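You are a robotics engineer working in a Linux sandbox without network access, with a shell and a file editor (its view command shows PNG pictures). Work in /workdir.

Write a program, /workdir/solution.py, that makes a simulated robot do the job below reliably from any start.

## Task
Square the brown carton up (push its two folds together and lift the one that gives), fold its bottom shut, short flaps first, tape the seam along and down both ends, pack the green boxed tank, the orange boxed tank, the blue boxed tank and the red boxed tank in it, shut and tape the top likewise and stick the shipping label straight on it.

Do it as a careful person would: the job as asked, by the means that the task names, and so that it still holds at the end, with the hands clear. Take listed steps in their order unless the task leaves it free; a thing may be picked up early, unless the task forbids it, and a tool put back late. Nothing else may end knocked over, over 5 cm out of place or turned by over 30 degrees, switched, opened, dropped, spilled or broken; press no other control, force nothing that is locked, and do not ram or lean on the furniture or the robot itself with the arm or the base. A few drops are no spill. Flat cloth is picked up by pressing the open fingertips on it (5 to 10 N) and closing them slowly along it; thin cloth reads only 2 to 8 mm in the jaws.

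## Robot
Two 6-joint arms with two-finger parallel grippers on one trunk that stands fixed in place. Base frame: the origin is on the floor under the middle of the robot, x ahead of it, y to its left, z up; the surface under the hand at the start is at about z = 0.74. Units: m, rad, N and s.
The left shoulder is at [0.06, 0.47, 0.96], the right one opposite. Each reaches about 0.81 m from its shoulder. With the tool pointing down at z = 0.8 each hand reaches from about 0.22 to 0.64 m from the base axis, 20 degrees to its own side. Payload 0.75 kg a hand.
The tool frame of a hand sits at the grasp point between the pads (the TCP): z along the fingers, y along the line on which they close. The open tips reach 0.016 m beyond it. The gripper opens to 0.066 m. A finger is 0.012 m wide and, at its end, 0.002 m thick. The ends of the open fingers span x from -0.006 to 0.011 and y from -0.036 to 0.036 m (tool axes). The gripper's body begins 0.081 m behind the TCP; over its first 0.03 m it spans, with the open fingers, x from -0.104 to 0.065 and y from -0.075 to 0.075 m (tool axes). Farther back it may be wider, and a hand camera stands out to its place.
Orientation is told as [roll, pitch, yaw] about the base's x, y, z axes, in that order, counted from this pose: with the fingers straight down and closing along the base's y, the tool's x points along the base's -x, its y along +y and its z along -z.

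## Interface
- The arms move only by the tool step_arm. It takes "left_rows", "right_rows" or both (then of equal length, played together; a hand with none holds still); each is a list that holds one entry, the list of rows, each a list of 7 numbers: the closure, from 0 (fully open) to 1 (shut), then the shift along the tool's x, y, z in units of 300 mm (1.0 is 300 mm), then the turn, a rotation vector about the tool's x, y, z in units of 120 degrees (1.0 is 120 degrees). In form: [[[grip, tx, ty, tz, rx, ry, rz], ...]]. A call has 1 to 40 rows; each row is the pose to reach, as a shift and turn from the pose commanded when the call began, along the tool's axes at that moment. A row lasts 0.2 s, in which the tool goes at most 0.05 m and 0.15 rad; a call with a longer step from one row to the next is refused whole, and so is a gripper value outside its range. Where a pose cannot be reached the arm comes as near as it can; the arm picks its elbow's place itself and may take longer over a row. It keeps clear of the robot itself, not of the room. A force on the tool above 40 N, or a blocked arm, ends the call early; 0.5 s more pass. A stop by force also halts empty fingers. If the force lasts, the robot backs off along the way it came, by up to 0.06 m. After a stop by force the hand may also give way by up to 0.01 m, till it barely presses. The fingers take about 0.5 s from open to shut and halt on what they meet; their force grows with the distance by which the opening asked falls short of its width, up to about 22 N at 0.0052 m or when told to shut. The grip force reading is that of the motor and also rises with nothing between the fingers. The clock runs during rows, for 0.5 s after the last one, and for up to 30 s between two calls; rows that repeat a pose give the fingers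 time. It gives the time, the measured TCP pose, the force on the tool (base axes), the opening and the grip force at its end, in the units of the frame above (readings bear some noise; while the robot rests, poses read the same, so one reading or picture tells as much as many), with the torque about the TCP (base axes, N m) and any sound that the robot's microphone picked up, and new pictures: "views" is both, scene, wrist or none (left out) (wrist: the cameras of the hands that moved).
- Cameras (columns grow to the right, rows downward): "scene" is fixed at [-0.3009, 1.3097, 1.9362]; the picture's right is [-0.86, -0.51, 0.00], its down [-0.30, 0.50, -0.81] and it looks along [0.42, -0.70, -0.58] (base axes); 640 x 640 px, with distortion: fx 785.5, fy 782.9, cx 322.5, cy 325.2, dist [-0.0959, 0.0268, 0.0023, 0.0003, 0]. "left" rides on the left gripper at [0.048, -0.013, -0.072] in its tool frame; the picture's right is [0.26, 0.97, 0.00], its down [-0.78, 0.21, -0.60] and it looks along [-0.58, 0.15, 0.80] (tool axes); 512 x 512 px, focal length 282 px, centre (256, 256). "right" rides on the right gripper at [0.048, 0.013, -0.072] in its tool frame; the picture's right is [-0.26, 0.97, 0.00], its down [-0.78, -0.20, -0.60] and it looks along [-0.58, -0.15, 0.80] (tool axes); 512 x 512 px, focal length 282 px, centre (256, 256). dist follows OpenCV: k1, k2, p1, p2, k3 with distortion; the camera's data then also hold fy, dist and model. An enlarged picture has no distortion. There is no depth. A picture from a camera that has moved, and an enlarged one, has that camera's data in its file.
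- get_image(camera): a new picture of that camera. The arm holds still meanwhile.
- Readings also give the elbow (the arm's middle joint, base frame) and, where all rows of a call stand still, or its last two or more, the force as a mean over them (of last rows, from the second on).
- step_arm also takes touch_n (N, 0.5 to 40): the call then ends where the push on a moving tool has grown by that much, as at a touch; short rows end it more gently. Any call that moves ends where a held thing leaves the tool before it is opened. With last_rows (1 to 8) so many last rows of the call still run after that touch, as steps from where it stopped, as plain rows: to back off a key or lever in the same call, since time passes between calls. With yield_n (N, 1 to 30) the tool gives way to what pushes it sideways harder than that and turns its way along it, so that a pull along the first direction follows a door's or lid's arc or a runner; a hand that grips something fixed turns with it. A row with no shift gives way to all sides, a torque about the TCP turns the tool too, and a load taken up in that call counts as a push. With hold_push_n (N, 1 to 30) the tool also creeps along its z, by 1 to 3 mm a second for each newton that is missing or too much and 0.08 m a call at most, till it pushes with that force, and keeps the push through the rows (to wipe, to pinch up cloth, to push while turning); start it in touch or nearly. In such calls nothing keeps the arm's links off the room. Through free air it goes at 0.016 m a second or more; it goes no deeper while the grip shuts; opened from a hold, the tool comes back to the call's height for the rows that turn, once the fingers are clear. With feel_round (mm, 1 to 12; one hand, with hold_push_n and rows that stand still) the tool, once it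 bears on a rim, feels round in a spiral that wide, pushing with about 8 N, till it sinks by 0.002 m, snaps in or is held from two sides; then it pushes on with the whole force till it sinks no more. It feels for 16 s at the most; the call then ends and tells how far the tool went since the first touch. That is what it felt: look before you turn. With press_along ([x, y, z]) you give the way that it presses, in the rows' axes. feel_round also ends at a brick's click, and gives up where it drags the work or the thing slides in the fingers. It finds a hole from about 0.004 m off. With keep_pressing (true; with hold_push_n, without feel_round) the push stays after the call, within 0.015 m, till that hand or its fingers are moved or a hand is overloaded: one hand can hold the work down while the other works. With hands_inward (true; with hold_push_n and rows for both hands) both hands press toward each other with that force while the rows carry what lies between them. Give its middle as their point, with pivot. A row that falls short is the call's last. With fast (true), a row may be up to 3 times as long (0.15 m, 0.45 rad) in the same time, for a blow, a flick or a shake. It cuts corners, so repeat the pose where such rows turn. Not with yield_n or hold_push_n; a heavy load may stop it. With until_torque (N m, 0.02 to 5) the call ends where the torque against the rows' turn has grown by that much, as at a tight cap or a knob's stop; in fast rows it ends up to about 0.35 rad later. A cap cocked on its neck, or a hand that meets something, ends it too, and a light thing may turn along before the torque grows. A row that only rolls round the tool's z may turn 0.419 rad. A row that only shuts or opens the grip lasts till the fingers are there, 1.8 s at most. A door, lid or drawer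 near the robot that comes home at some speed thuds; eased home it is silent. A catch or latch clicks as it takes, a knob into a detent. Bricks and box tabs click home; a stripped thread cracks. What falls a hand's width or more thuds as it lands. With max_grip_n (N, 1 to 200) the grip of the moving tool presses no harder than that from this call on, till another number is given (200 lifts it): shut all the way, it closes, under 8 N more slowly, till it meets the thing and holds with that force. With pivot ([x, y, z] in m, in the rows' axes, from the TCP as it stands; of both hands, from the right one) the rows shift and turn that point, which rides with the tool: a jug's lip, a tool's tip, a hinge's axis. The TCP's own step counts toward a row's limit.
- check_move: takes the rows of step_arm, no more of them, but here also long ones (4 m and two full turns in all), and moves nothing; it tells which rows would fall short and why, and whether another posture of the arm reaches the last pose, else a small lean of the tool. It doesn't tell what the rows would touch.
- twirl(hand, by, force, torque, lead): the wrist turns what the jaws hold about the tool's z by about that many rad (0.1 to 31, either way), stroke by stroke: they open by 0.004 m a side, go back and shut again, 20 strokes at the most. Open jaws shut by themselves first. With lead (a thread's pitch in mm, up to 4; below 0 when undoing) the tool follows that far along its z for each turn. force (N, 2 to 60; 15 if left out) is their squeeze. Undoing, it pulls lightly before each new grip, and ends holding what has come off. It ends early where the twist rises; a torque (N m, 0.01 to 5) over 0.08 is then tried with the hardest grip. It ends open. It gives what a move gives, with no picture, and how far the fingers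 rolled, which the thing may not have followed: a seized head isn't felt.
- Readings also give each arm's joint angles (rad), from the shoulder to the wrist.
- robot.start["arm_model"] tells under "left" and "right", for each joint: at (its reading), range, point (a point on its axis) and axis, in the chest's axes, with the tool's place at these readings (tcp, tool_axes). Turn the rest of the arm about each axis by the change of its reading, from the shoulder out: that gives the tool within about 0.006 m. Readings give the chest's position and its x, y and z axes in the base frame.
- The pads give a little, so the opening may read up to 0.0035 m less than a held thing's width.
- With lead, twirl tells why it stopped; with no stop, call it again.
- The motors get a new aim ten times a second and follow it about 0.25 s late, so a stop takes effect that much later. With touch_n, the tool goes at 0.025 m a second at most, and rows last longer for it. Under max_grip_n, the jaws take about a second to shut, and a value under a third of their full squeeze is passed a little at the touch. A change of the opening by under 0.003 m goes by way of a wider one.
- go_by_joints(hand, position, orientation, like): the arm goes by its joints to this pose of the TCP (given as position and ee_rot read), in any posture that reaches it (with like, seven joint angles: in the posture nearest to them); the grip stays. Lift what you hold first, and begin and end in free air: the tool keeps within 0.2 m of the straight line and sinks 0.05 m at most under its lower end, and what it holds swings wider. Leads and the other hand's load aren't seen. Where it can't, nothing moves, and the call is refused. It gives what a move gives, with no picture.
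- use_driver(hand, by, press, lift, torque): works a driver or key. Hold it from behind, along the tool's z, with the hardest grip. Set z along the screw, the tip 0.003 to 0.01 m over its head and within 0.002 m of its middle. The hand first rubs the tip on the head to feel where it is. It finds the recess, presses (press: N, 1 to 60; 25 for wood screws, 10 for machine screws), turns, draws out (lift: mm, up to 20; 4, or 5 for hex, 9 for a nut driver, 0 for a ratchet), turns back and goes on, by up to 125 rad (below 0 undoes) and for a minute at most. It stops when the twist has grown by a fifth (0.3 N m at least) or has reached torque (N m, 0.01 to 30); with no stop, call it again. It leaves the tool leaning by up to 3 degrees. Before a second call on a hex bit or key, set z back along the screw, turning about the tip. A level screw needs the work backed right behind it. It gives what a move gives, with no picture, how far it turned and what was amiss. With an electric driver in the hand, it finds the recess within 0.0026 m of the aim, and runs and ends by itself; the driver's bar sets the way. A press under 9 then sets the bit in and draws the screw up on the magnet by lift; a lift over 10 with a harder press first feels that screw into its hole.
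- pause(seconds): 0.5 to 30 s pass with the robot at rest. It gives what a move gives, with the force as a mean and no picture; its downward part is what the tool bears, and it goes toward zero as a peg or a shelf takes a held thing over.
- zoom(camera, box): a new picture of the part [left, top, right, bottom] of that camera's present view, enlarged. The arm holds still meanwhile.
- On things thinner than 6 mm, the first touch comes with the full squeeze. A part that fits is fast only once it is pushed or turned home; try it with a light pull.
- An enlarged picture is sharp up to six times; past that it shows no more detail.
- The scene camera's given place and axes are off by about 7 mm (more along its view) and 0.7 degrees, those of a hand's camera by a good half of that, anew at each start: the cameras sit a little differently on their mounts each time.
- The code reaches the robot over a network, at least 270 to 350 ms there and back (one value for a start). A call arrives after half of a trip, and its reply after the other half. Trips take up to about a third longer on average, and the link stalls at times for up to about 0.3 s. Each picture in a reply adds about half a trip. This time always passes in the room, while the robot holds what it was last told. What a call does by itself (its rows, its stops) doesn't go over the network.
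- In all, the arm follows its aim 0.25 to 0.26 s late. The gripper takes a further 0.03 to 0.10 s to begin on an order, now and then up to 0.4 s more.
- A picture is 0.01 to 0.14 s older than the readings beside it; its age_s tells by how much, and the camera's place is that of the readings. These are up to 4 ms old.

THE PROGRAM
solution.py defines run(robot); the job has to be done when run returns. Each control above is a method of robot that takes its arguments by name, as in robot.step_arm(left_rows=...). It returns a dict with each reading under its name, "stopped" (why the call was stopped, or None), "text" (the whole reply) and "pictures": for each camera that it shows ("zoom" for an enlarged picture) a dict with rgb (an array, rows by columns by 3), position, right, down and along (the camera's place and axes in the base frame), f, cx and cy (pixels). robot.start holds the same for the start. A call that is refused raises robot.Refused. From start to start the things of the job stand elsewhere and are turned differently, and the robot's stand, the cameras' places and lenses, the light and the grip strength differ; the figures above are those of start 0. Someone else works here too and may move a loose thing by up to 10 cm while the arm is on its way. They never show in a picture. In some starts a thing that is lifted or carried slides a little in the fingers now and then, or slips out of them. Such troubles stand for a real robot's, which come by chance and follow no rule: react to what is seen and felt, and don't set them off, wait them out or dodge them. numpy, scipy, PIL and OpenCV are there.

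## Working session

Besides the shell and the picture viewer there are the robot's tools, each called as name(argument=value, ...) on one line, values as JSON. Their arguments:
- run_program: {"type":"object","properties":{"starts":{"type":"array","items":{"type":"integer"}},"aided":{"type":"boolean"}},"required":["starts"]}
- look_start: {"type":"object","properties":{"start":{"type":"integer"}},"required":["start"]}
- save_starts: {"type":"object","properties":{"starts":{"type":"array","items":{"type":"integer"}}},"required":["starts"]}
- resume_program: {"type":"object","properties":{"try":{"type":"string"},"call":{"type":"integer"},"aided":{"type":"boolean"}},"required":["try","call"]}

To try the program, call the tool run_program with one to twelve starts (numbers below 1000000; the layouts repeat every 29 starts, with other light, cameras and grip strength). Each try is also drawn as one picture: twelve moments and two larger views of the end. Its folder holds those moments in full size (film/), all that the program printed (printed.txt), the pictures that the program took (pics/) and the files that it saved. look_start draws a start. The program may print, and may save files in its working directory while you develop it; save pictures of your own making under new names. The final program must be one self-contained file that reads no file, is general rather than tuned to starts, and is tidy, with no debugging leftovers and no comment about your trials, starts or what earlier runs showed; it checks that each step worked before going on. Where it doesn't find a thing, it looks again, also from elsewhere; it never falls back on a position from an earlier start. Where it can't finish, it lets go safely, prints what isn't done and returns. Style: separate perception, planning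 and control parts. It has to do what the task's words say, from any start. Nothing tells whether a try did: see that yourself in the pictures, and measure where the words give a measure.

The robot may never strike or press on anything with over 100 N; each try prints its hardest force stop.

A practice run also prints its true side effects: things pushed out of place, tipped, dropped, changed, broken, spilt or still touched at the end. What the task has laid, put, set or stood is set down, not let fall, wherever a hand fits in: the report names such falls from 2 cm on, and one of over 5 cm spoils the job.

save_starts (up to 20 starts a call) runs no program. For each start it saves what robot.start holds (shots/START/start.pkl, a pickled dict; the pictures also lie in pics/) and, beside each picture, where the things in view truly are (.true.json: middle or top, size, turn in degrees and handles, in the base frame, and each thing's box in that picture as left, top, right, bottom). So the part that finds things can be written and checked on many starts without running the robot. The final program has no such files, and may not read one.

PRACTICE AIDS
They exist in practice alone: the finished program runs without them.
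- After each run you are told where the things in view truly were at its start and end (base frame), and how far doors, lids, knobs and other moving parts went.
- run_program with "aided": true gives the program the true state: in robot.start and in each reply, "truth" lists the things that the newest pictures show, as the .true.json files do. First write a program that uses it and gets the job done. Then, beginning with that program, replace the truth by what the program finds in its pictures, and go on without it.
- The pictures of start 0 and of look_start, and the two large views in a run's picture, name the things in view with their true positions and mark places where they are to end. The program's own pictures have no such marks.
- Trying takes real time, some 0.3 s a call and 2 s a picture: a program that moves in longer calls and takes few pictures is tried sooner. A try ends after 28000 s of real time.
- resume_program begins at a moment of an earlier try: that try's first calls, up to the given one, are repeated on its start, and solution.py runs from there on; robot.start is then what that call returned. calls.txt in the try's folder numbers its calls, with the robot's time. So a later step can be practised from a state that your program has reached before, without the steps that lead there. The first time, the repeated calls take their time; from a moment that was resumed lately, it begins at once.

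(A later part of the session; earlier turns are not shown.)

run_program(starts=[0,1,3,4,5,7,10,11], aided=true)

```text
start 0: the program ran to its end; ended at 329 s after 149 calls; force stops 0; side effects: order carton back bottom is still touched; order carton front bottom is still touched; picture: runs/056_start0/film.png
truly, at the start (base frame, m): brown carton middle [0.44, 0.07, 0.742], turned -90.0 degrees; boxed tank middle [0.35, 0.275, 0.761], turned 3.0 degrees; brown carton inside top [0.395, 0.07, 0.823], turned -90.0 degrees; boxed tank middle [0.32, 0.394, 0.761], turned 75.0 degrees; boxed tank middle [0.482, 0.33, 0.761], turned 173.0 degrees; boxed tank middle [0.459, 0.461, 0.761], turned 29.0 degrees; shipping label middle [0.555, -0.45, 0.815], turned -90.0 degrees; brown carton back bottom flap middle [0.349, -0.09, 0.751], turned to 0.0 degrees (shut 90.0, open 0.0); brown carton front bottom flap middle [0.349, 0.07, 0.742], turned to 0.0 degrees (shut 90.0, open 0.0); brown carton left bottom flap middle [0.353, 0.115, 0.748], turned to 0.0 degrees (shut 90.0, open 0.0); brown carton back wall middle [0.44, -0.09, 0.751], turned to 178.0 degrees (shut 90.0, open 0.0); brown carton left wall middle [0.44, 0.115, 0.748], turned to 2.0 degrees (shut 90.0, open 0.0); brown carton back top flap middle [0.531, -0.09, 0.751], turned to 0.0 degrees (shut 90.0, open 0.0); brown carton front top flap middle [0.531, 0.07, 0.742], turned to 0.0 degrees (shut 90.0, open 0.0); brown carton left top flap middle [0.527, 0.115, 0.748], turned to 0.0 degrees (shut 90.0, open 0.0); spray mask middle [0.375, 0.62, 0.754], turned -89.0 degrees
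truly, at the end (base frame, m): brown carton middle [0.38, -0.114, 0.855], turned -35.0 degrees; boxed tank middle [0.348, 0.28, 0.761], turned 6.0 degrees; brown carton inside top [0.41, -0.072, 0.933], turned -35.0 degrees; boxed tank middle [0.32, 0.394, 0.761], turned 75.0 degrees; boxed tank middle [0.482, 0.33, 0.761], turned 173.0 degrees; boxed tank middle [0.459, 0.461, 0.761], turned 29.0 degrees; shipping label middle [0.555, -0.45, 0.815], turned -90.0 degrees; brown carton back bottom flap middle [0.44, -0.037, 1.011], turned to 5.1 degrees (shut 90.0, open 0.0); brown carton back wall middle [0.467, 0.001, 0.933], turned to 91.7 degrees (shut 90.0, open 0.0); brown carton right bottom flap middle [0.48, -0.127, 0.942], turned to 80.5 degrees (shut 90.0, open 0.0); brown carton left bottom flap middle [0.336, -0.029, 0.944], turned to 74.4 degrees (shut 90.0, open 0.0); brown carton back top flap middle [0.493, 0.037, 0.853], turned to -1.0 degrees (shut 90.0, open 0.0); brown carton front bottom flap middle [0.346, -0.162, 0.921], turned to -30.6 degrees (shut 90.0, open 0.0); brown carton left wall middle [0.32, 0.017, 0.894], turned to 88.3 degrees (shut 90.0, open 0.0); brown carton right wall middle [0.527, -0.13, 0.894], turned to 88.3 degrees (shut 90.0, open 0.0); brown carton left top flap middle [0.345, 0.051, 0.817], turned to 0.5 degrees (shut 90.0, open 0.0)
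truly, parts that move: brown carton back bottom flap turns from 90 (shut) to 0 (open) degrees: 0 at the start, -0.2 to 36.8 on the way, 5.1 at the end; brown carton front bottom flap turns from 90 (shut) to 0 (open) degrees: 0 at the start, -54 to 0.2 on the way, -30.6 at the end; brown carton left bottom flap turns from 90 (shut) to 0 (open) degrees: 0 at the start, 0 to 126.3 on the way, 74.4 at the end; brown carton back wall turns from 90 (shut) to 0 (open) degrees: 178 at the start, 45 to 178 on the way, 91.7 at the end; brown carton left wall turns from 90 (shut) to 0 (open) degrees: 2 at the start, 2 to 135 on the way, 88.3 at the end; brown carton back top flap turns from 90 (shut) to 0 (open) degrees: 0 at the start, -1.8 to 2.1 on the way, -1 at the end; brown carton front top flap turns from 90 (shut) to 0 (open) degrees: 0 at the start, 0 to 2 on the way, 1.7 at the end; brown carton left top flap turns from 90 (shut) to 0 (open) degrees: 0 at the start, -0.5 to 0.5 on the way, 0.5 at the end

start 1: the program ran to its end; ended at 1083 s after 585 calls; force stops 1, the hardest at 40 N; side effects: order carton back top is still touched; tape gun is still touched; picture: runs/056_start1/film.png
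truly, at the start (base frame, m): brown carton middle [0.43, 0.015, 0.742], turned -75.0 degrees; boxed tank middle [0.417, 0.205, 0.761], turned 3.0 degrees; brown carton inside top [0.387, 0.004, 0.823], turned -75.0 degrees; boxed tank middle [0.393, 0.326, 0.761], turned 123.0 degrees; boxed tank middle [0.58, 0.212, 0.761], turned -79.0 degrees; boxed tank middle [0.534, 0.356, 0.761], turned 113.0 degrees; shipping label middle [0.602, -0.51, 0.815], turned -105.0 degrees; brown carton front bottom flap middle [0.342, -0.009, 0.742], turned to 0.0 degrees (shut 90.0, open 0.0); brown carton back bottom flap middle [0.384, -0.163, 0.751], turned to 0.0 degrees (shut 90.0, open 0.0); brown carton left bottom flap middle [0.334, 0.036, 0.748], turned to 0.0 degrees (shut 90.0, open 0.0); brown carton back wall middle [0.472, -0.139, 0.751], turned to 178.0 degrees (shut 90.0, open 0.0); brown carton left wall middle [0.418, 0.059, 0.748], turned to 2.0 degrees (shut 90.0, open 0.0); brown carton front top flap middle [0.518, 0.039, 0.742], turned to 0.0 degrees (shut 90.0, open 0.0); brown carton left top flap middle [0.502, 0.082, 0.748], turned to 0.0 degrees (shut 90.0, open 0.0); brown carton back top flap middle [0.56, -0.115, 0.751], turned to 0.0 degrees (shut 90.0, open 0.0); leaflet middle [0.734, 0.21, 0.873], turned -90.0 degrees
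truly, at the end (base frame, m): boxed tank middle [0.392, 0.005, 0.768], turned -140.0 degrees; boxed tank middle [0.35, 0.053, 0.766], turned -139.0 degrees; shipping label middle [0.602, -0.51, 0.815], turned -105.0 degrees; brown carton left top flap middle [0.409, 0.013, 0.839], turned to 90.0 degrees (shut 90.0, open 0.0); brown carton back top flap middle [0.383, 0.108, 0.843], turned to 90.3 degrees (shut 90.0, open 0.0); red tape gun middle [0.399, -0.023, 0.974], turned -47.0 degrees; brown carton front top flap middle [0.324, 0.05, 0.844], turned to 89.3 degrees (shut 90.0, open 0.0); brown carton back wall middle [0.414, 0.135, 0.792], turned to 92.2 degrees (shut 90.0, open 0.0); brown carton back bottom flap middle [0.383, 0.108, 0.742], turned to 90.0 degrees (shut 90.0, open 0.0); brown carton right top flap middle [0.299, 0.146, 0.839], turned to 90.0 degrees (shut 90.0, open 0.0); brown carton right bottom flap middle [0.299, 0.146, 0.745], turned to 89.7 degrees (shut 90.0, open 0.0); brown carton right wall middle [0.271, 0.176, 0.792], turned to 87.8 degrees (shut 90.0, open 0.0); leaflet middle [0.734, 0.21, 0.873], turned -90.0 degrees
truly, parts that move: brown carton front bottom flap turns from 90 (shut) to 0 (open) degrees: 0 at the start, -1.3 to 90.3 on the way, 90 at the end; brown carton back bottom flap turns from 90 (shut) to 0 (open) degrees: 0 at the start, 0 to 90.3 on the way, 90 at the end; brown carton left bottom flap turns from 90 (shut) to 0 (open) degrees: 0 at the start, 0 to 127.4 on the way, 89.7 at the end; brown carton back wall turns from 90 (shut) to 0 (open) degrees: 178 at the start, 45 to 178 on the way, 92.2 at the end; brown carton left wall turns from 90 (shut) to 0 (open) degrees: 2 at the start, 2 to 135 on the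 way, 87.8 at the end; brown carton front top flap turns from 90 (shut) to 0 (open) degrees: 0 at the start, -32.9 to 90.3 on the way, 89.3 at the end; brown carton left top flap turns from 90 (shut) to 0 (open) degrees: 0 at the start, 0 to 125.4 on the way, 90 at the end; brown carton back top flap turns from 90 (shut) to 0 (open) degrees: 0 at the start, -34.4 to 90.3 on the way, 90.3 at the end

start 3: the program ran to its end; ended at 258 s after 119 calls; force stops 2, the hardest at 40 N; side effects: none; picture: runs/056_start3/film.png
truly, at the start (base frame, m): brown carton middle [0.441, 0.073, 0.742], turned -78.0 degrees; boxed tank middle [0.407, 0.259, 0.761], turned 3.0 degrees; boxed tank middle [0.392, 0.397, 0.761], turned -83.0 degrees; boxed tank middle [0.561, 0.28, 0.761], turned 2.0 degrees; boxed tank middle [0.502, 0.407, 0.761], turned -58.0 degrees; shipping label middle [0.721, -0.443, 0.815], turned -100.0 degrees; brown carton front bottom flap middle [0.352, 0.054, 0.742], turned to 0.0 degrees (shut 90.0, open 0.0); brown carton back bottom flap middle [0.385, -0.102, 0.751], turned to 0.0 degrees (shut 90.0, open 0.0); brown carton left bottom flap middle [0.346, 0.099, 0.748], turned to 0.0 degrees (shut 90.0, open 0.0); brown carton back wall middle [0.474, -0.083, 0.751], turned to 178.0 degrees (shut 90.0, open 0.0); brown carton left wall middle [0.432, 0.117, 0.748], turned to 2.0 degrees (shut 90.0, open 0.0); brown carton front top flap middle [0.531, 0.092, 0.742], turned to 0.0 degrees (shut 90.0, open 0.0); brown carton back top flap middle [0.564, -0.064, 0.751], turned to 0.0 degrees (shut 90.0, open 0.0); brown carton left top flap middle [0.517, 0.136, 0.748], turned to 0.0 degrees (shut 90.0, open 0.0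); spray mask middle [0.425, 0.62, 0.754], turned -89.0 degrees; spray mask middle [0.495, 0.62, 0.754], turned -88.0 degrees
truly, at the end (base frame, m): brown carton middle [0.491, -0.102, 0.742], turned -85.0 degrees; boxed tank middle [0.405, 0.287, 0.761], turned 4.0 degrees; brown carton inside top [0.446, -0.107, 0.823], turned -85.0 degrees; boxed tank middle [0.392, 0.397, 0.761], turned -83.0 degrees; boxed tank middle [0.561, 0.28, 0.761], turned 2.0 degrees; boxed tank middle [0.502, 0.407, 0.761], turned -58.0 degrees; shipping label middle [0.721, -0.443, 0.815], turned -100.0 degrees; brown carton left bottom flap middle [0.399, -0.066, 0.749], turned to -0.1 degrees (shut 90.0, open 0.0); brown carton back bottom flap middle [0.415, -0.27, 0.751], turned to 0.2 degrees (shut 90.0, open 0.0); brown carton left wall middle [0.486, -0.057, 0.748], turned to 2.0 degrees (shut 90.0, open 0.0); brown carton front bottom flap middle [0.4, -0.111, 0.742], turned to 0.4 degrees (shut 90.0, open 0.0); brown carton back wall middle [0.506, -0.261, 0.751], turned to 178.0 degrees (shut 90.0, open 0.0); brown carton left top flap middle [0.573, -0.049, 0.748], turned to 0.0 degrees (shut 90.0, open 0.0); brown carton front top flap middle [0.582, -0.094, 0.742], turned to 0.1 degrees (shut 90.0, open 0.0); brown carton back top flap middle [0.597, -0.253, 0.751], turned to 0.1 degrees (shut 90.0, open 0.0); red tape gun middle [0.559, -0.431, 0.769], turned -16.0 degrees
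truly, parts that move: brown carton front bottom flap turns from 90 (shut) to 0 (open) degrees: 0 at the start, 0 to 0.6 on the way, 0.4 at the end; brown carton back bottom flap turns from 90 (shut) to 0 (open) degrees: 0 at the start, 0 to 0.2 on the way, 0.2 at the end; brown carton left bottom flap turns from 90 (shut) to 0 (open) degrees: 0 at the start, -0.1 to 0 on the way, -0.1 at the end; brown carton back wall turns from 90 (shut) to 0 (open) degrees: 178 at the start, 174.9 to 178 on the way, 178 at the end; brown carton left wall turns from 90 (shut) to 0 (open) degrees: 2 at the start, 2 to 5.1 on the way, 2 at the end; brown carton front top flap turns from 90 (shut) to 0 (open) degrees: 0 at the start, 0 to 0.1 on the way, 0.1 at the end; brown carton back top flap turns from 90 (shut) to 0 (open) degrees: 0 at the start, 0 to 0.1 on the way, 0.1 at the end; brown carton left top flap turns from 90 (shut) to 0 (open) degrees: 0 at the start, 0 to 0 on the way, 0 at the end

start 4: the program ran to its end; ended at 513 s after 255 calls; force stops 2, the hardest at 40 N; side effects: order carton back bottom is still touched; tape gun is still touched; picture: runs/056_start4/film.png
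truly, at the start (base frame, m): brown carton middle [0.49, -0.03, 0.742], turned -90.0 degrees; boxed tank middle [0.482, 0.366, 0.761], turned 4.0 degrees; brown carton inside top [0.445, -0.03, 0.823], turned -90.0 degrees; boxed tank middle [0.368, 0.331, 0.761], turned 84.0 degrees; boxed tank middle [0.437, 0.182, 0.761], turned -2.0 degrees; boxed tank middle [0.547, 0.27, 0.761], turned 2.0 degrees; shipping label middle [0.605, -0.55, 0.815], turned -90.0 degrees; brown carton front bottom flap middle [0.399, -0.03, 0.742], turned to 0.0 degrees (shut 90.0, open 0.0); brown carton left bottom flap middle [0.403, 0.015, 0.748], turned to 0.0 degrees (shut 90.0, open 0.0); brown carton back bottom flap middle [0.399, -0.19, 0.751], turned to 0.0 degrees (shut 90.0, open 0.0); brown carton left wall middle [0.49, 0.015, 0.748], turned to 2.0 degrees (shut 90.0, open 0.0); brown carton right bottom flap middle [0.403, -0.235, 0.745], turned to -0.0 degrees (shut 90.0, open 0.0); brown carton back wall middle [0.49, -0.19, 0.751], turned to 178.0 degrees (shut 90.0, open 0.0); brown carton right wall middle [0.49, -0.235, 0.745], turned to 2.0 degrees (shut 90.0, open 0.0); brown carton left top flap middle [0.577, 0.015, 0.748], turned to 0.0 degrees (shut 90.0, open 0.0); brown carton front top flap middle [0.581, -0.03, 0.742], turned to 0.0 degrees (shut 90.0, open 0.0)
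truly, at the end (base frame, m): brown carton middle [0.359, -0.11, 0.871], turned -42.0 degrees; boxed tank middle [0.482, 0.366, 0.761], turned 4.0 degrees; brown carton inside top [0.414, -0.049, 0.916], turned -42.0 degrees; boxed tank middle [0.368, 0.331, 0.761], turned 84.0 degrees; boxed tank middle [0.547, 0.27, 0.761], turned 2.0 degrees; shipping label middle [0.605, -0.55, 0.815], turned -90.0 degrees; brown carton back bottom flap middle [0.446, -0.023, 0.922], turned to 90.2 degrees (shut 90.0, open 0.0); red tape gun middle [0.307, 0.051, 1.053], turned -48.0 degrees; brown carton back wall middle [0.473, 0.007, 0.871], turned to 92.4 degrees (shut 90.0, open 0.0); brown carton front bottom flap middle [0.386, -0.08, 0.922], turned to 90.2 degrees (shut 90.0, open 0.0); brown carton right bottom flap middle [0.481, -0.108, 0.918], turned to 90.0 degrees (shut 90.0, open 0.0); brown carton right wall middle [0.511, -0.136, 0.871], turned to 87.6 degrees (shut 90.0, open 0.0); brown carton front top flap middle [0.36, -0.109, 0.78], turned to 1.8 degrees (shut 90.0, open 0.0); brown carton right top flap middle [0.511, -0.136, 0.784], turned to -0.0 degrees (shut 90.0, open 0.0); leaflet middle [0.734, 0.16, 0.873], turned -90.0 degrees
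truly, parts that move: brown carton front bottom flap turns from 90 (shut) to 0 (open) degrees: 0 at the start, -1.3 to 90.3 on the way, 90.2 at the end; brown carton left bottom flap turns from 90 (shut) to 0 (open) degrees: 0 at the start, -0.4 to 124.3 on the way, 90 at the end; brown carton back bottom flap turns from 90 (shut) to 0 (open) degrees: 0 at the start, 0 to 90.3 on the way, 90.2 at the end; brown carton left wall turns from 90 (shut) to 0 (open) degrees: 2 at the start, 2 to 133.3 on the way, 87.6 at the end; brown carton right bottom flap turns from 90 (shut) to 0 (open) degrees: -0 at the start, -0 to 127.4 on the way, 90 at the end; brown carton back wall turns from 90 (shut) to 0 (open) degrees: 178 at the start, 46.7 to 178 on the way, 92.4 at the end; brown carton right wall turns from 90 (shut) to 0 (open) degrees: 2 at the start, 2 to 133.3 on the way, 87.6 at the end; brown carton left top flap turns from 90 (shut) to 0 (open) degrees: 0 at the start, 0 to 0 on the way, 0 at the end

start 5: the program ran to its end; ended at 399 s after 196 calls; force stops 0; side effects: order carton back bottom is still touched; order carton front bottom is still touched; tape gun is still touched; tape gun does not stay where it was left; picture: runs/056_start5/film.png
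truly, at the start (base frame, m): brown carton middle [0.362, 0.092, 0.742], turned -88.0 degrees; boxed tank middle [0.36, 0.294, 0.761], turned -15.0 degrees; brown carton inside top [0.317, 0.09, 0.823], turned -88.0 degrees; boxed tank middle [0.354, 0.436, 0.761], turned 13.0 degrees; boxed tank middle [0.508, 0.273, 0.761], turned -9.0 degrees; boxed tank middle [0.491, 0.422, 0.761], turned 113.0 degrees; shipping label middle [0.473, -0.457, 0.815], turned -103.0 degrees; brown carton back bottom flap middle [0.277, -0.071, 0.751], turned to 0.0 degrees (shut 90.0, open 0.0); brown carton back wall middle [0.369, -0.067, 0.751], turned to 178.0 degrees (shut 90.0, open 0.0); brown carton left wall middle [0.36, 0.137, 0.748], turned to 2.0 degrees (shut 90.0, open 0.0); brown carton left bottom flap middle [0.273, 0.134, 0.748], turned to 0.0 degrees (shut 90.0, open 0.0); brown carton front bottom flap middle [0.271, 0.088, 0.742], turned to 0.0 degrees (shut 90.0, open 0.0); brown carton left top flap middle [0.447, 0.141, 0.748], turned to 0.0 degrees (shut 90.0, open 0.0); brown carton back top flap middle [0.46, -0.064, 0.751], turned to 0.0 degrees (shut 90.0, open 0.0); brown carton front top flap middle [0.453, 0.096, 0.742], turned to 0.0 degrees (shut 90.0, open 0.0); leaflet middle [0.684, 0.26, 0.873], turned -90.0 degrees
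truly, at the end (base frame, m): brown carton middle [0.356, -0.102, 0.871], turned -41.0 degrees; boxed tank middle [0.36, 0.294, 0.761], turned -15.0 degrees; brown carton inside top [0.41, -0.041, 0.916], turned -41.0 degrees; boxed tank middle [0.354, 0.436, 0.761], turned 13.0 degrees; boxed tank middle [0.509, 0.274, 0.761], turned -9.0 degrees; boxed tank middle [0.491, 0.422, 0.761], turned 113.0 degrees; shipping label middle [0.473, -0.457, 0.815], turned -103.0 degrees; brown carton left bottom flap middle [0.347, 0.013, 0.918], turned to 90.0 degrees (shut 90.0, open 0.0); red tape gun middle [0.561, -0.181, 1.034], turned 116.0 degrees; brown carton front bottom flap middle [0.383, -0.072, 0.922], turned to 90.3 degrees (shut 90.0, open 0.0); brown carton left wall middle [0.317, 0.041, 0.871], turned to 87.7 degrees (shut 90.0, open 0.0); brown carton back bottom flap middle [0.442, -0.014, 0.922], turned to 90.3 degrees (shut 90.0, open 0.0); brown carton back wall middle [0.469, 0.016, 0.871], turned to 92.3 degrees (shut 90.0, open 0.0); brown carton right bottom flap middle [0.478, -0.099, 0.918], turned to 90.0 degrees (shut 90.0, open 0.0); brown carton left top flap middle [0.317, 0.041, 0.784], turned to 0.0 degrees (shut 90.0, open 0.0); brown carton back top flap middle [0.468, 0.015, 0.78], turned to 1.9 degrees (shut 90.0, open 0.0)
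truly, parts that move: brown carton back bottom flap turns from 90 (shut) to 0 (open) degrees: 0 at the start, -0.5 to 90.3 on the way, 90.3 at the end; brown carton back wall turns from 90 (shut) to 0 (open) degrees: 178 at the start, 45 to 178 on the way, 92.3 at the end; brown carton left wall turns from 90 (shut) to 0 (open) degrees: 2 at the start, 2 to 135 on the way, 87.7 at the end; brown carton left bottom flap turns from 90 (shut) to 0 (open) degrees: 0 at the start, 0 to 125.9 on the way, 90 at the end; brown carton front bottom flap turns from 90 (shut) to 0 (open) degrees: 0 at the start, -1.3 to 90.3 on the way, 90.3 at the end; brown carton left top flap turns from 90 (shut) to 0 (open) degrees: 0 at the start, 0 to 0 on the way, 0 at the end; brown carton back top flap turns from 90 (shut) to 0 (open) degrees: 0 at the start, -0.9 to 10.9 on the way, 1.9 at the end; brown carton front top flap turns from 90 (shut) to 0 (open) degrees: 0 at the start, 0 to 2 on the way, 0.7 at the end

start 7: the program ran to its end; ended at 420 s after 197 calls; force stops 0; side effects: order carton back bottom is still touched; order carton front bottom is still touched; tape gun is still touched; picture: runs/056_start7/film.png
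truly, at the start (base frame, m): brown carton middle [0.44, 0.07, 0.742], turned -90.0 degrees; boxed tank middle [0.35, 0.275, 0.761], turned 3.0 degrees; brown carton inside top [0.395, 0.07, 0.823], turned -90.0 degrees; boxed tank middle [0.305, 0.422, 0.761], turned 118.0 degrees; boxed tank middle [0.497, 0.275, 0.761], turned -3.0 degrees; boxed tank middle [0.497, 0.37, 0.761], turned 2.0 degrees; shipping label middle [0.555, -0.45, 0.815], turned -90.0 degrees; brown carton back bottom flap middle [0.349, -0.09, 0.751], turned to 0.0 degrees (shut 90.0, open 0.0); brown carton back wall middle [0.44, -0.09, 0.751], turned to 178.0 degrees (shut 90.0, open 0.0); brown carton front bottom flap middle [0.349, 0.07, 0.742], turned to 0.0 degrees (shut 90.0, open 0.0); brown carton left bottom flap middle [0.353, 0.115, 0.748], turned to 0.0 degrees (shut 90.0, open 0.0); brown carton left wall middle [0.44, 0.115, 0.748], turned to 2.0 degrees (shut 90.0, open 0.0); brown carton back top flap middle [0.531, -0.09, 0.751], turned to 0.0 degrees (shut 90.0, open 0.0); brown carton front top flap middle [0.531, 0.07, 0.742], turned to 0.0 degrees (shut 90.0, open 0.0); brown carton left top flap middle [0.527, 0.115, 0.748], turned to 0.0 degrees (shut 90.0, open 0.0); red tape gun middle [0.459, -0.316, 0.769], turned 2.0 degrees
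truly, at the end (base frame, m): boxed tank middle [0.35, 0.275, 0.761], turned 3.0 degrees; boxed tank middle [0.305, 0.422, 0.761], turned 118.0 degrees; boxed tank middle [0.497, 0.275, 0.761], turned -3.0 degrees; boxed tank middle [0.497, 0.37, 0.761], turned 2.0 degrees; shipping label middle [0.555, -0.45, 0.815], turned -90.0 degrees; brown carton left bottom flap middle [0.35, 0.015, 0.918], turned to 90.0 degrees (shut 90.0, open 0.0); red tape gun middle [0.528, -0.15, 1.041], turned -44.0 degrees; brown carton left wall middle [0.321, 0.043, 0.871], turned to 87.8 degrees (shut 90.0, open 0.0); brown carton front bottom flap middle [0.385, -0.071, 0.922], turned to 90.3 degrees (shut 90.0, open 0.0); brown carton back bottom flap middle [0.444, -0.014, 0.922], turned to 90.3 degrees (shut 90.0, open 0.0); brown carton back wall middle [0.472, 0.016, 0.871], turned to 92.2 degrees (shut 90.0, open 0.0); brown carton left top flap middle [0.321, 0.043, 0.784], turned to 0.0 degrees (shut 90.0, open 0.0); brown carton right bottom flap middle [0.479, -0.099, 0.918], turned to 90.0 degrees (shut 90.0, open 0.0); brown carton back top flap middle [0.471, 0.015, 0.78], turned to 2.1 degrees (shut 90.0, open 0.0); brown carton right wall middle [0.508, -0.128, 0.871], turned to 87.8 degrees (shut 90.0, open 0.0); leaflet middle [0.684, 0.26, 0.873], turned -90.0 degrees
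truly, parts that move: brown carton back bottom flap turns from 90 (shut) to 0 (open) degrees: 0 at the start, 0 to 90.3 on the way, 90.3 at the end; brown carton back wall turns from 90 (shut) to 0 (open) degrees: 178 at the start, 45 to 178 on the way, 92.2 at the end; brown carton front bottom flap turns from 90 (shut) to 0 (open) degrees: 0 at the start, -1.3 to 90.3 on the way, 90.3 at the end; brown carton left bottom flap turns from 90 (shut) to 0 (open) degrees: 0 at the start, 0 to 127.2 on the way, 90 at the end; brown carton left wall turns from 90 (shut) to 0 (open) degrees: 2 at the start, 2 to 135 on the way, 87.8 at the end; brown carton back top flap turns from 90 (shut) to 0 (open) degrees: 0 at the start, -0.7 to 10.8 on the way, 2.1 at the end; brown carton front top flap turns from 90 (shut) to 0 (open) degrees: 0 at the start, 0 to 2.1 on the way, 0.5 at the end; brown carton left top flap turns from 90 (shut) to 0 (open) degrees: 0 at the start, 0 to 0 on the way, 0 at the end

start 10: the program ran to its end; ended at 194 s after 94 calls; force stops 2, the hardest at 40 N; side effects: order carton left is still touched; picture: runs/056_start10/film.png
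truly, at the start (base frame, m): brown carton middle [0.444, -0.12, 0.742], turned -80.0 degrees; boxed tank middle [0.363, 0.107, 0.761], turned 116.0 degrees; brown carton inside top [0.4, -0.128, 0.823], turned -80.0 degrees; boxed tank middle [0.339, 0.251, 0.761], turned 113.0 degrees; boxed tank middle [0.51, 0.085, 0.761], turned -20.0 degrees; boxed tank middle [0.501, 0.21, 0.761], turned -116.0 degrees; shipping label middle [0.66, -0.533, 0.815], turned -85.0 degrees; brown carton back bottom flap middle [0.381, -0.293, 0.751], turned to 0.0 degrees (shut 90.0, open 0.0); brown carton back wall middle [0.471, -0.277, 0.751], turned to 178.0 degrees (shut 90.0, open 0.0); brown carton back top flap middle [0.561, -0.262, 0.751], turned to 0.0 degrees (shut 90.0, open 0.0); brown carton front bottom flap middle [0.354, -0.136, 0.742], turned to 0.0 degrees (shut 90.0, open 0.0); brown carton left bottom flap middle [0.35, -0.091, 0.748], turned to 0.0 degrees (shut 90.0, open 0.0); brown carton left wall middle [0.436, -0.075, 0.748], turned to 2.0 degrees (shut 90.0, open 0.0); red tape gun middle [0.428, -0.48, 0.769], turned 3.0 degrees; brown carton front top flap middle [0.534, -0.104, 0.742], turned to 0.0 degrees (shut 90.0, open 0.0); brown carton left top flap middle [0.522, -0.06, 0.748], turned to 0.0 degrees (shut 90.0, open 0.0)
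truly, at the end (base frame, m): brown carton middle [0.459, -0.168, 0.742], turned -91.0 degrees; boxed tank middle [0.362, 0.137, 0.761], turned 115.0 degrees; brown carton inside top [0.414, -0.168, 0.823], turned -91.0 degrees; boxed tank middle [0.338, 0.253, 0.761], turned 113.0 degrees; boxed tank middle [0.512, 0.089, 0.761], turned -22.0 degrees; boxed tank middle [0.501, 0.21, 0.761], turned -116.0 degrees; shipping label middle [0.66, -0.533, 0.815], turned -85.0 degrees; brown carton right wall middle [0.457, -0.374, 0.745], turned to 2.0 degrees (shut 90.0, open 0.0); brown carton left wall middle [0.459, -0.123, 0.748], turned to 2.0 degrees (shut 90.0, open 0.0); brown carton back wall middle [0.457, -0.328, 0.751], turned to 178.0 degrees (shut 90.0, open 0.0); brown carton left top flap middle [0.546, -0.124, 0.748], turned to 0.0 degrees (shut 90.0, open 0.0); red tape gun middle [0.414, -0.518, 0.769], turned -13.0 degrees; brown carton left bottom flap middle [0.372, -0.122, 0.748], turned to -0.1 degrees (shut 90.0, open 0.0); brown carton right top flap middle [0.544, -0.374, 0.745], turned to 0.1 degrees (shut 90.0, open 0.0); brown carton back bottom flap middle [0.366, -0.327, 0.751], turned to 0.0 degrees (shut 90.0, open 0.0); brown carton back top flap middle [0.548, -0.329, 0.751], turned to 0.0 degrees (shut 90.0, open 0.0)
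truly, parts that move: brown carton back bottom flap turns from 90 (shut) to 0 (open) degrees: 0 at the start, 0 to 0 on the way, 0 at the end; brown carton back wall turns from 90 (shut) to 0 (open) degrees: 178 at the start, 174.7 to 178 on the way, 178 at the end; brown carton back top flap turns from 90 (shut) to 0 (open) degrees: 0 at the start, 0 to 0 on the way, 0 at the end; brown carton front bottom flap turns from 90 (shut) to 0 (open) degrees: 0 at the start, 0 to 0.5 on the way, 0.3 at the end; brown carton left bottom flap turns from 90 (shut) to 0 (open) degrees: 0 at the start, -0.1 to 0 on the way, -0.1 at the end; brown carton left wall turns from 90 (shut) to 0 (open) degrees: 2 at the start, 2 to 5.3 on the way, 2 at the end; brown carton front top flap turns from 90 (shut) to 0 (open) degrees: 0 at the start, 0 to 0.2 on the way, 0.2 at the end; brown carton left top flap turns from 90 (shut) to 0 (open) degrees: 0 at the start, 0 to 0 on the way, 0 at the end

start 11: the program ran to its end; ended at 458 s after 227 calls; force stops 1, the hardest at 40 N; side effects: order carton back bottom is still touched; tape gun is still touched; picture: runs/056_start11/film.png
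truly, at the start (base frame, m): brown carton middle [0.44, 0.02, 0.742], turned -90.0 degrees; boxed tank middle [0.35, 0.225, 0.761], turned 3.0 degrees; brown carton inside top [0.395, 0.02, 0.823], turned -90.0 degrees; boxed tank middle [0.344, 0.394, 0.761], turned 19.0 degrees; boxed tank middle [0.457, 0.23, 0.761], turned -84.0 degrees; boxed tank middle [0.524, 0.378, 0.761], turned 100.0 degrees; shipping label middle [0.555, -0.5, 0.815], turned -90.0 degrees; brown carton back bottom flap middle [0.349, -0.14, 0.751], turned to 0.0 degrees (shut 90.0, open 0.0); brown carton back wall middle [0.44, -0.14, 0.751], turned to 178.0 degrees (shut 90.0, open 0.0); brown carton front bottom flap middle [0.349, 0.02, 0.742], turned to 0.0 degrees (shut 90.0, open 0.0); brown carton left bottom flap middle [0.353, 0.065, 0.748], turned to 0.0 degrees (shut 90.0, open 0.0); brown carton left wall middle [0.44, 0.065, 0.748], turned to 2.0 degrees (shut 90.0, open 0.0); brown carton back top flap middle [0.531, -0.14, 0.751], turned to 0.0 degrees (shut 90.0, open 0.0); brown carton front top flap middle [0.531, 0.02, 0.742], turned to 0.0 degrees (shut 90.0, open 0.0); brown carton left top flap middle [0.527, 0.065, 0.748], turned to 0.0 degrees (shut 90.0, open 0.0); red tape gun middle [0.459, -0.366, 0.769], turned 2.0 degrees
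truly, at the end (base frame, m): brown carton middle [0.36, -0.107, 0.871], turned -41.0 degrees; boxed tank middle [0.35, 0.225, 0.761], turned 3.0 degrees; boxed tank middle [0.344, 0.394, 0.761], turned 19.0 degrees; boxed tank middle [0.454, 0.257, 0.761], turned -81.0 degrees; boxed tank middle [0.524, 0.378, 0.761], turned 100.0 degrees; shipping label middle [0.555, -0.5, 0.815], turned -90.0 degrees; brown carton back bottom flap middle [0.446, -0.02, 0.922], turned to 90.2 degrees (shut 90.0, open 0.0); red tape gun middle [0.3, 0.051, 1.053], turned -46.0 degrees; brown carton back wall middle [0.473, 0.011, 0.871], turned to 92.4 degrees (shut 90.0, open 0.0); brown carton left bottom flap middle [0.351, 0.008, 0.918], turned to 90.0 degrees (shut 90.0, open 0.0); brown carton front bottom flap middle [0.387, -0.077, 0.922], turned to 90.3 degrees (shut 90.0, open 0.0); brown carton right bottom flap middle [0.482, -0.104, 0.918], turned to 90.0 degrees (shut 90.0, open 0.0); brown carton left wall middle [0.321, 0.036, 0.871], turned to 87.6 degrees (shut 90.0, open 0.0); brown carton back top flap middle [0.473, 0.012, 0.78], turned to -1.2 degrees (shut 90.0, open 0.0); brown carton right wall middle [0.511, -0.132, 0.871], turned to 87.6 degrees (shut 90.0, open 0.0); brown carton left top flap middle [0.321, 0.036, 0.784], turned to -0.1 degrees (shut 90.0, open 0.0)
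truly, parts that move: brown carton back bottom flap turns from 90 (shut) to 0 (open) degrees: 0 at the start, -0.1 to 90.3 on the way, 90.2 at the end; brown carton back wall turns from 90 (shut) to 0 (open) degrees: 178 at the start, 45 to 178 on the way, 92.4 at the end; brown carton front bottom flap turns from 90 (shut) to 0 (open) degrees: 0 at the start, -1.3 to 90.3 on the way, 90.3 at the end; brown carton left bottom flap turns from 90 (shut) to 0 (open) degrees: 0 at the start, -0.2 to 127 on the way, 90 at the end; brown carton left wall turns from 90 (shut) to 0 (open) degrees: 2 at the start, 2 to 135 on the way, 87.6 at the end; brown carton back top flap turns from 90 (shut) to 0 (open) degrees: 0 at the start, -1.3 to 10.7 on the way, -1.2 at the end; brown carton front top flap turns from 90 (shut) to 0 (open) degrees: 0 at the start, 0 to 4.5 on the way, 4 at the end; brown carton left top flap turns from 90 (shut) to 0 (open) degrees: 0 at the start, -0.1 to 0 on the way, -0.1 at the end
```

```bash
cd /workdir; ./v.py log 056; for n in 1 4 5 7 11; do echo "# $n"; cat runs/056_start$n/felt.txt | tr '\n' ' '; echo; done
```

```text
0 | S0@0 | S1@41 | S2@95 | FAIL 149 Trouble("the flaps don't go down") shut_bottom:356 fold_long_flaps:265
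1 | S0@0 | S1@37 | S2@90 | S3@143 | S4@248 | S5@274 | S6@410 | S7@459 | FAIL 585 Trouble("the roller doesn't bear on the carton") tape_seam:345 run_tape:333 roll:321 stroke:1284
10 | S0@0 | S1@41 | FAIL 94 Trouble("a hand can't reach where it has to go") square_up:214 lift_fold:145 move:1201 play:1232
11 | S0@0 | S1@37 | S2@84 | S3@137 | FAIL 227 Trouble("the roller doesn't bear on the carton") tape_seam:345 run_tape:333 roll:321 stroke:1284
3 | S0@0 | S1@37 | FAIL 119 Trouble('neither fold gives') square_up:217
4 | S0@0 | S1@37 | S2@117 | S3@172 | FAIL 255 Trouble("the roller doesn't bear on the carton") tape_seam:345 run_tape:333 roll:321 stroke:1284
5 | S0@0 | S1@37 | S2@93 | S3@146 | FAIL 196 Trouble("the roller doesn't bear on the carton") tape_seam:345 run_tape:329 roll:321 stroke:1284
7 | S0@0 | S1@37 | S2@83 | S3@136 | FAIL 197 Trouble("the roller doesn't bear on the carton") tape_seam:345 run_tape:329 roll:321 stroke:1284
# 1
327,3.8,4,1,-6 327,4.0,4,-3,-5 327,4.2,4,-3,-5 327,4.3,5,-3,-4 329,4.9,2,-2,-6 329,6.8,3,-9,-4 329,5.4,3,-4,-6 329,4.1,5,-3,-5 329,5.8,3,-4,-2 329,5.7,3,-5,-2 329,5.8,3,-6,-1 333,3.8,5,-3,-8 333,5.2,4,-4,-3 333,4.4,4,-3,-1 333,4.5,2,-5,1 333,4.2,3,-3,3 333,6.0,1,-4,4 333,5.3,-4,-5,6 333,7.8,-5,-2,9 333,6.1,-4,-8,5 333,5.9,-3,-4,4 335,3.0,5,2,-11 335,3.7,7,1,-7 335,4.0,6,-5,-5 335,4.0,6,-6,-4 335,4.1,6,-6,-4 327,3.6,5,2,-7 327,4.1,6,0,-6 327,3.8,6,-2,-7 327,4.2,5,-3,-6 329,4.1,4,-7,-8 329,4.5,8,-17,-12 329,4.7,9,-27,-14 329,3.5,11,-30,-18 329,4.6,11,-29,-20 329,5.5,11,-29,-20 329,2.9,12,-41,-18 329,4.5,11,-39,-19 329,5.3,12,-38,-20 329,7.4,10,-53,-18 329,4.5,10,-51,-17 329,4.2,9,-49,-15 329,5.6,9,-49,-15 329,6.0,9,-65,-14 329,5.9,8,-63,-14 329,5.0,9,-61,-12 333,0.7,13,-3,-21 333,1.5,16,-6,-20 333,3.7,16,-8,-18 333,4.6,15,-11,-18 333,2.0,12,-31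,-19 333,2.9,12,-35,-21 333,3.0,13,-33,-20 333,4.5,12,-33,-19 333,0.1,12,-32,-18 333,2.0,12,-32,-19 333,4.8,12,-33,-20 333,-3.1,8,-53,-16 333,2.2,8,-50,-18 333,-0.8,9,-48,-18 333,3.7,8,-48,-17 333,2.3,7,-47,-18 333,-3.8,8,-45,-18 333,6.3,9,-46,-18 333,-3.6,2,-56,-9 333,-7.1,3,-54,-12 333,1.1,4,-54,-14 333,-0.7,4,-53,-14 333,-1.1,5,-53,-14 333,-3.4,5,-53,-14 333,1.3,5,-52,-13 
# 4
327,3.6,6,-2,-6 327,4.2,5,-3,-4 327,4.2,4,-4,-3 327,4.3,4,-5,-3 329,3.8,4,-3,-6 329,5.2,4,-7,-3 329,6.8,2,-5,0 329,6.5,4,-5,-3 329,4.9,5,-6,-4 329,4.7,4,-7,-2 333,3.7,3,-2,-7 333,6.2,4,-4,-3 333,4.1,2,-4,-3 333,4.2,2,-6,0 333,5.6,0,-5,3 333,6.7,-2,-7,5 333,5.1,-3,-8,4 333,7.9,-4,-8,6 333,2.0,5,8,-13 333,-3.5,8,8,-16 333,-0.3,6,10,-12 333,0.3,5,11,-11 333,-0.5,4,13,-10 333,0.7,4,12,-11 333,0.3,5,12,-11 
# 5
327,3.6,5,1,-7 327,4.1,6,-3,-4 327,4.2,4,-3,-4 327,4.2,3,-3,-4 329,2.0,6,-9,-13 329,4.4,9,-20,-13 329,3.6,11,-28,-16 329,3.3,11,-28,-17 329,3.8,11,-27,-16 329,2.8,12,-26,-18 329,2.7,12,-26,-17 
# 7
327,3.6,4,-1,-7 327,4.3,5,-4,-3 327,4.1,4,-4,-4 327,4.2,4,-5,-3 329,5.3,3,-3,-5 329,7.3,8,-33,-10 329,5.5,9,-38,-12 329,2.8,13,-38,-21 329,1.4,14,-35,-22 329,4.8,12,-36,-21 329,2.8,13,-49,-20 329,3.6,14,-47,-22 329,3.3,14,-45,-22 329,2.2,15,-45,-22 329,3.7,15,-45,-21 329,1.3,13,-44,-20 329,2.9,12,-43,-21 
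# 11
327,3.9,4,-3,-6 327,3.9,4,-4,-6 327,3.7,5,-3,-5 327,4.1,5,-5,-3 329,5.3,3,-3,-5 329,6.5,5,-24,-3 329,6.7,3,-5,-4 329,7.6,4,-2,-6 329,4.6,5,-3,-9 329,4.8,5,-4,-7 329,4.2,4,-7,-4 329,4.4,3,-7,-2 329,5.5,3,-5,-3 333,0.8,6,0,-10 333,6.4,0,-1,-1 333,4.3,2,-5,0 333,5.9,-1,-5,3 333,6.4,-3,-5,5 333,5.3,-3,-8,4 333,7.4,-6,-8,6 333,1.7,3,4,-6 333,-2.8,7,5,-16 333,0.4,4,7,-11 333,2.9,3,7,-9 333,1.2,3,8,-9 333,-0.5,3,8,-10 333,0.6,2,9,-9 
```

```bash
cd /workdir && ./v.py calls 056:7 run_tape gab 2>&1 | sed 's/90,90,90,90//' | tail -22 | tr '\n' '|'; echo;  ./v.py calls 056:11 run_tape gab 2>&1 | sed 's/90,90,90,90//' | tail -32 | tr '\n' '|'; ./v.py shots 056:7 '158-185' 320 4
```

```text
154 323 89,89,52,53 G0,-170,72 w21.8 T9,-171,77 d-1  |156 324 89,89,52,53 G-5,-168,-57 w21.8 T5,-173,-53 d-0  |158 325 89,89,58,60 G-4,-168,-57 w21.8 T8,-172,-52 d-1  |160 326  G-4,-169,-57 w21.8 T7,-174,-55 d-0  |162 327  G-7,-133,-56 w21.8 T0,-142,-55 d0  |164 327  G-5,-133,-43 w21.8 T1,-141,-41 d0  rip|166 327  G-3,-132,-24 w21.8 T5,-141,-23 d1  rip|168 327  G-3,-133,-7 w21.8 T5,-142,-8 d1  rip|170 328  G-2,-121,13 w21.8 T7,-124,18 d-0  |172 329  G-6,-124,7 w21.8 T2,-125,12 d-1  rip|174 329  G-9,-131,1 w21.8 T-1,-134,5 d0  |176 329  G-6,-123,1 w22.6 T0,-135,4 d3  |178 329  G-8,-123,-9 w22.9 T-1,-139,-7 d4  rip|180 329  G-9,-120,-15 w22.9 T0,-139,-14 d5  |182 329  G-7,-121,-23 w22.9 T3,-141,-23 d5  rip|184 329  G-8,-109,-24 w24.4 T-2,-140,-23 d9  |186 329  G-9,-107,-32 w24.4 T-2,-140,-30 d9  |188 329  G-9,-105,-35 w24.4 T-2,-141,-33 d10  |190 329  G-10,-105,-35 w24.4 T-5,-141,-32 d10  |192 329  G-10,-105,-34 w24.8 T-4,-142,-32 d10  |194 329  G-8,-104,-33 w24.8 T-3,-140,-32 d10  |196 329  G-7,-103,-34 w24.8 T-3,-141,-32 d11  |
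164 326  G-5,-167,-57 w21.8 T10,-171,-54 d-1  |166 327  G-7,-134,-58 w22.2 T7,-141,-62 d2  |168 327  G-4,-132,-42 w22.4 T8,-140,-47 d2  rip|170 327  G-4,-131,-22 w22.5 T6,-141,-29 d3  rip|172 327  G-3,-130,-8 w22.6 T8,-141,-18 d4  rip|174 328  G-2,-120,11 w21.8 T13,-122,15 d-1  |176 329  G-6,-124,7 w21.8 T10,-124,12 d-1  rip|178 329  G-6,-122,7 w21.8 T6,-122,13 d-1  |180 329  G-2,-90,8 w21.8 T10,-85,14 d-2  rip|182 329  G-4,-94,7 w22.0 T6,-89,13 d-2  rip|184 329  G-4,-74,7 w22.0 T6,-68,13 d-2  rip|186 329  G-3,-50,6 w22.0 T6,-44,13 d-2  rip|188 329  G-2,-23,7 w22.0 T8,-17,12 d-2  rip|190 329  G-2,-22,6 w22.2 T6,-11,13 d-4  rip, rip|192 329  G-3,-18,1 w23.1 T0,3,13 d-7  |194 330  G-3,-17,0 w23.1 T2,3,12 d-7  |196 331  G-3,-17,1 w23.1 T1,4,12 d-7  |198 332  G-3,-17,1 w23.1 T0,2,12 d-7  |200 333  G-9,-15,2 w22.7 T-2,3,12 d-6  |202 333  G1,-16,1 w22.9 T0,2,12 d-6  |204 333  G-3,11,3 w22.7 T-3,28,11 d-5  rip|206 333  G0,14,3 w22.7 T-1,31,11 d-5  rip, rip|208 333  G0,44,4 w22.0 T-2,51,12 d-2  rip|210 333  G-2,71,4 w21.8 T-5,76,12 d-1  rip|212 333  G0,100,5 w21.8 T-6,103,11 d0  rip|214 333  G-11,133,-4 w21.8 T-18,143,-3 d-1  rip|216 333  G-9,126,-22 w22.5 T-7,145,-22 d-5  snap|218 333  G-2,124,-24 w22.5 T-6,141,-21 d-4  |220 333  G-2,122,-22 w22.6 T-5,141,-22 d-5  |222 333  G-3,122,-22 w22.6 T-6,140,-21 d-4  |224 333  G-3,122,-23 w22.6 T-6,141,-21 d-5  |226 333  G-2,122,-22 w22.6 T-7,141,-21 d-5  |14 pictures
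```

View /tmp/m.png

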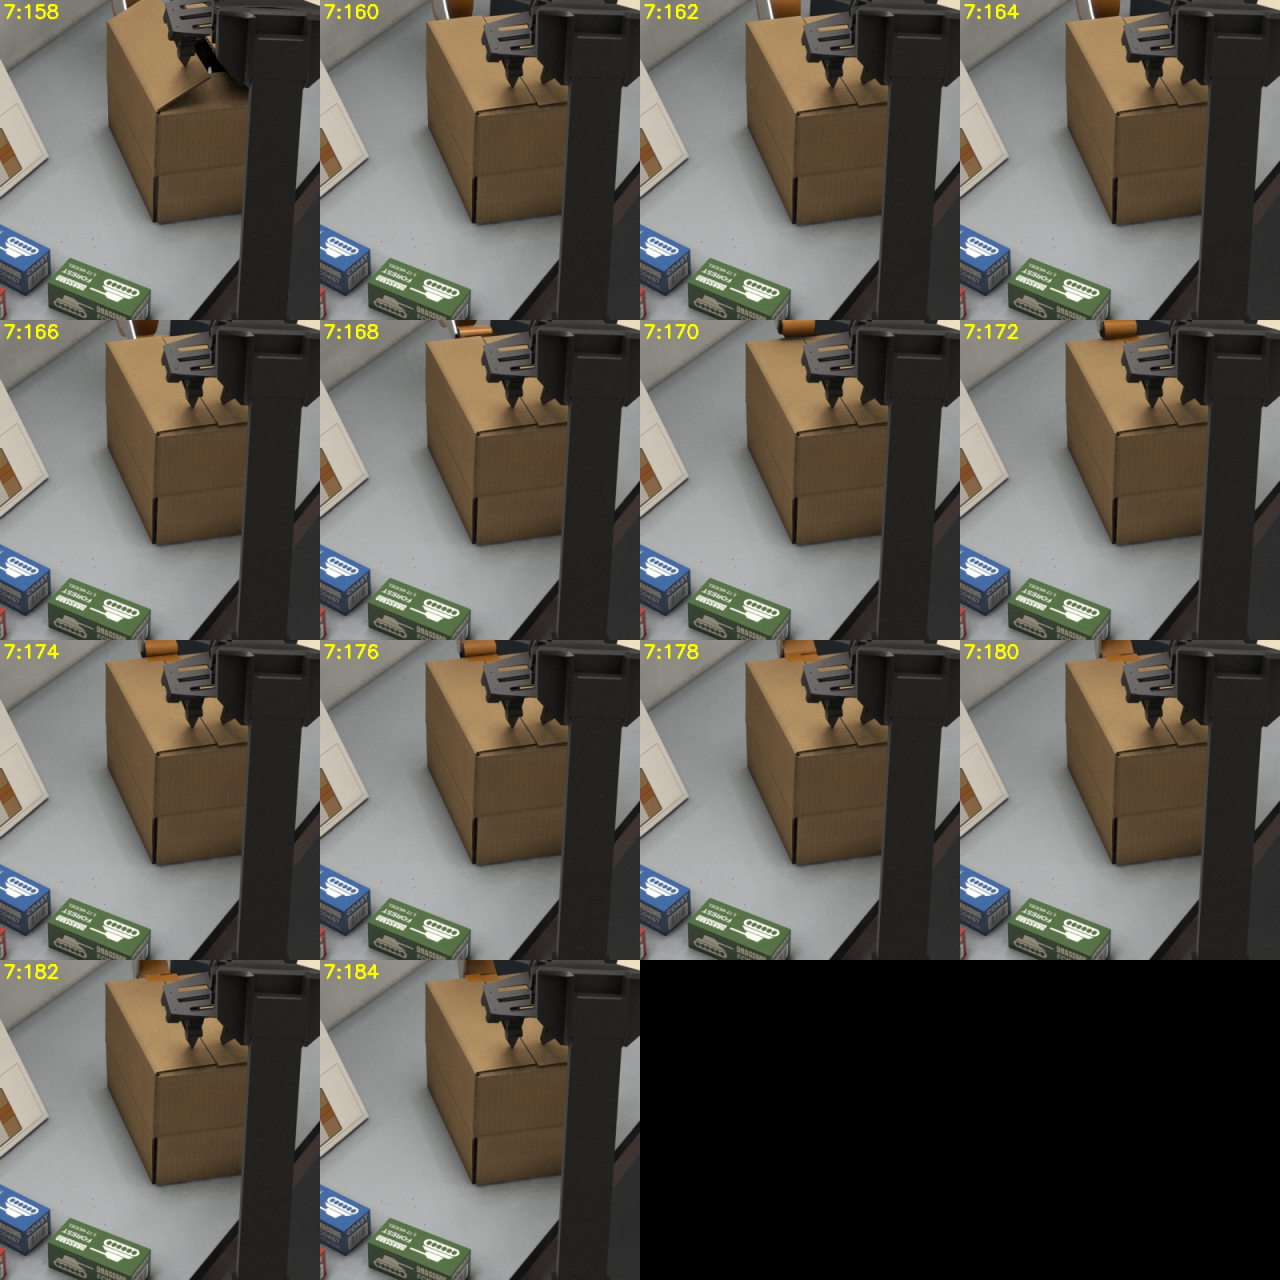

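```bash
cd /workdir && grep -n "" src/7_job.py | sed -n '133,151p' | cut -c1-60 | tr '\n' '|'; echo; for n in 3 10; do ./v.py calls 056:$n 'slide_flat|lift_fold:14[0-5]' ct | tr '\n' '|' | sed 's/ az[0-9]*//g; s/ t90//g'; echo; done;  ./v.py calls 056:4 'lift_fold:14[0-5]' ct | tr '\n' '|' | sed 's/ az[0-9]*//g; s/ t90//g'
```

```text
133:    rig.move(paths([on_flat(frame, y, (z, z)) for y, z i|134:    rig.settle(*HANDS)|135:    met = rig.feel(HANDS, -EZ, 0.014)|136:    heights = np.array([apply(inverse(frame), met[hand])|137:    rig.move(on_flat(frame, ys, heights + (0.0005, 0.002|138:    rig.move(on_flat(frame, (0.135, -0.276), heights + (|139:    rig.push(inward(along, 8), rest=0)|140:    rig.move(on_flat(frame, (0.135, -0.276), heights + (|141:    rig.squeeze(force)|142:    rig.squeeze(7)|143:    rig.move(paths([lifting_fold(frame, heights, angle) |144:    frames = [shifted(frame, -0.004 * k * along) for k i|145:    rig.move(paths([lifting_fold(frame, heights, angle) |146:    frame = frames[-1]|147:    rig.move(paths([lifting_fold(frame, heights, angle, |148:                   + [lifting_fold(frame, heights, 27, 0|149:    rig.shift({"left": 0.06 * EZ + 0.005 * along, "right|150:    bench.note_carton(frame, lying_parts([22 * DEG]))|151:|
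# 3|39 121 C458,-5,746 th2.0 L1,72,37 R-1,-203,40  |40 122 C458,-5,746 th2.0 L0,73,9 R-2,-203,12  |41 123 C458,-5,746 th2.0 L1,73,9 R-2,-203,11  |42 124 C428,4,746 th2.0 L-9,89,9 R-45,-189,12  |43 125 C426,5,746 th2.0 L-8,92,45 R-50,-182,47  |60 140 C424,12,746 th2.0 L-1,138,2 R-8,-250,28  |61 141 C434,-64,746 th2.0 L-6,62,3 R-4,-172,29  |62 142 C441,-99,747 th2.0 L-6,29,5 R-5,-138,23  |63 143 C441,-100,747 th2.0 L-7,27,4 R-12,-129,51  |64 145 C447,-108,746 th2.0 L5,18,2 R-5,-65,141  |84 140 C446,-98,754 th2.2 L3,138,2 R2,-281,20  |85 141 C458,-104,746 th2.0 L15,131,2 R11,-287,26 stopped in row 8 (left hand): the force on the too |86 142 C466,-132,746 th2.0 L19,96,8 R11,-248,25  |87 143 C468,-134,746 th2.0 L19,93,8 R5,-235,57  |88 145 C473,-140,746 th2.0 L26,87,8 R15,-168,141  |107 140 C471,-132,753 th2.0 L0,136,3 R-2,-283,15  |108 141 C484,-141,754 th5.1 L17,125,2 R5,-293,19 stopped in row 10 (left hand): the force on the to |109 142 C492,-174,746 th2.0 L22,85,9 R5,-252,19  |110 143 C492,-176,746 th2.0 L21,82,9 R0,-235,50  |111 145 C498,-184,746 th2.0 L28,74,8 R13,-174,135  |
# 10|43 121 C458,-198,746 th2.0 L0,72,36 R0,-208,39  |44 122 C458,-198,746 th2.0 L0,75,9 R0,-207,12  |45 123 C458,-198,746 th2.0 L-1,75,9 R0,-207,12  |46 124 C425,-187,746 th2.0 L-9,91,10 R-51,-189,13  |47 125 C422,-185,746 th2.0 L-11,94,40 R-58,-182,46  |65 140 C425,-176,754 th2.0 L1,141,2 R0,-281,17  |66 141 C432,-178,755 th5.3 L12,139,1 R5,-284,19 stopped in row 7 (left hand): the force on the too |67 142 C432,-218,746 th2.0 L12,98,4 R3,-241,18  |68 143 C432,-221,746 th2.0 L9,96,1 R0,-229,54  |69 145 C448,-230,746 th2.0 L21,86,1 R7,-159,138  |90 140 C448,-222,754 th2.0 L2,139,1 R-3,-284,18  |91 141 C456,-227,754 th5.2 L16,133,1 R-1,-290,17 stopped in row 7 (left hand): the force on the too |92 142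 C458,-246,746 th2.0 L19,110,7 R-2,-263,18  |93 143 C458,-250,746 th2.0 L18,106,7 R-2,-248,54  |94 145 C458,-249,746 th2.0 L17,107,7 R1,-260,65  |
# 4|60 140 C429,-97,755 th2.0 L0,140,1 R5,-279,22  |61 141 C438,-100,756 th5.1 L9,137,1 R13,-281,25 stopped in row 8 (left hand): the force on the too |62 142 C439,-141,746 th2.0 L11,97,5 R12,-239,25  |63 143 C439,-144,746 th2.0 L11,94,5 R6,-227,59  |64 145 C439,-148,746 th2.0 L23,90,2 R13,-159,142  |85 140 C440,-141,755 th2.0 t89 L-1,136,2 R3,-284,19  |86 141 C449,-146,756 th5.2 L12,131,2 R9,-288,22 stopped in row 8 (left hand): the force on the too |87 142 C452,-147,756 th5.2 L16,130,1 R10,-290,21  |88 143 C451,-146,772 th5.2 L17,130,2 R7,-286,55  |89 145 C460,-108,818 th67.2 L27,125,0 R18,-206,144  |
```

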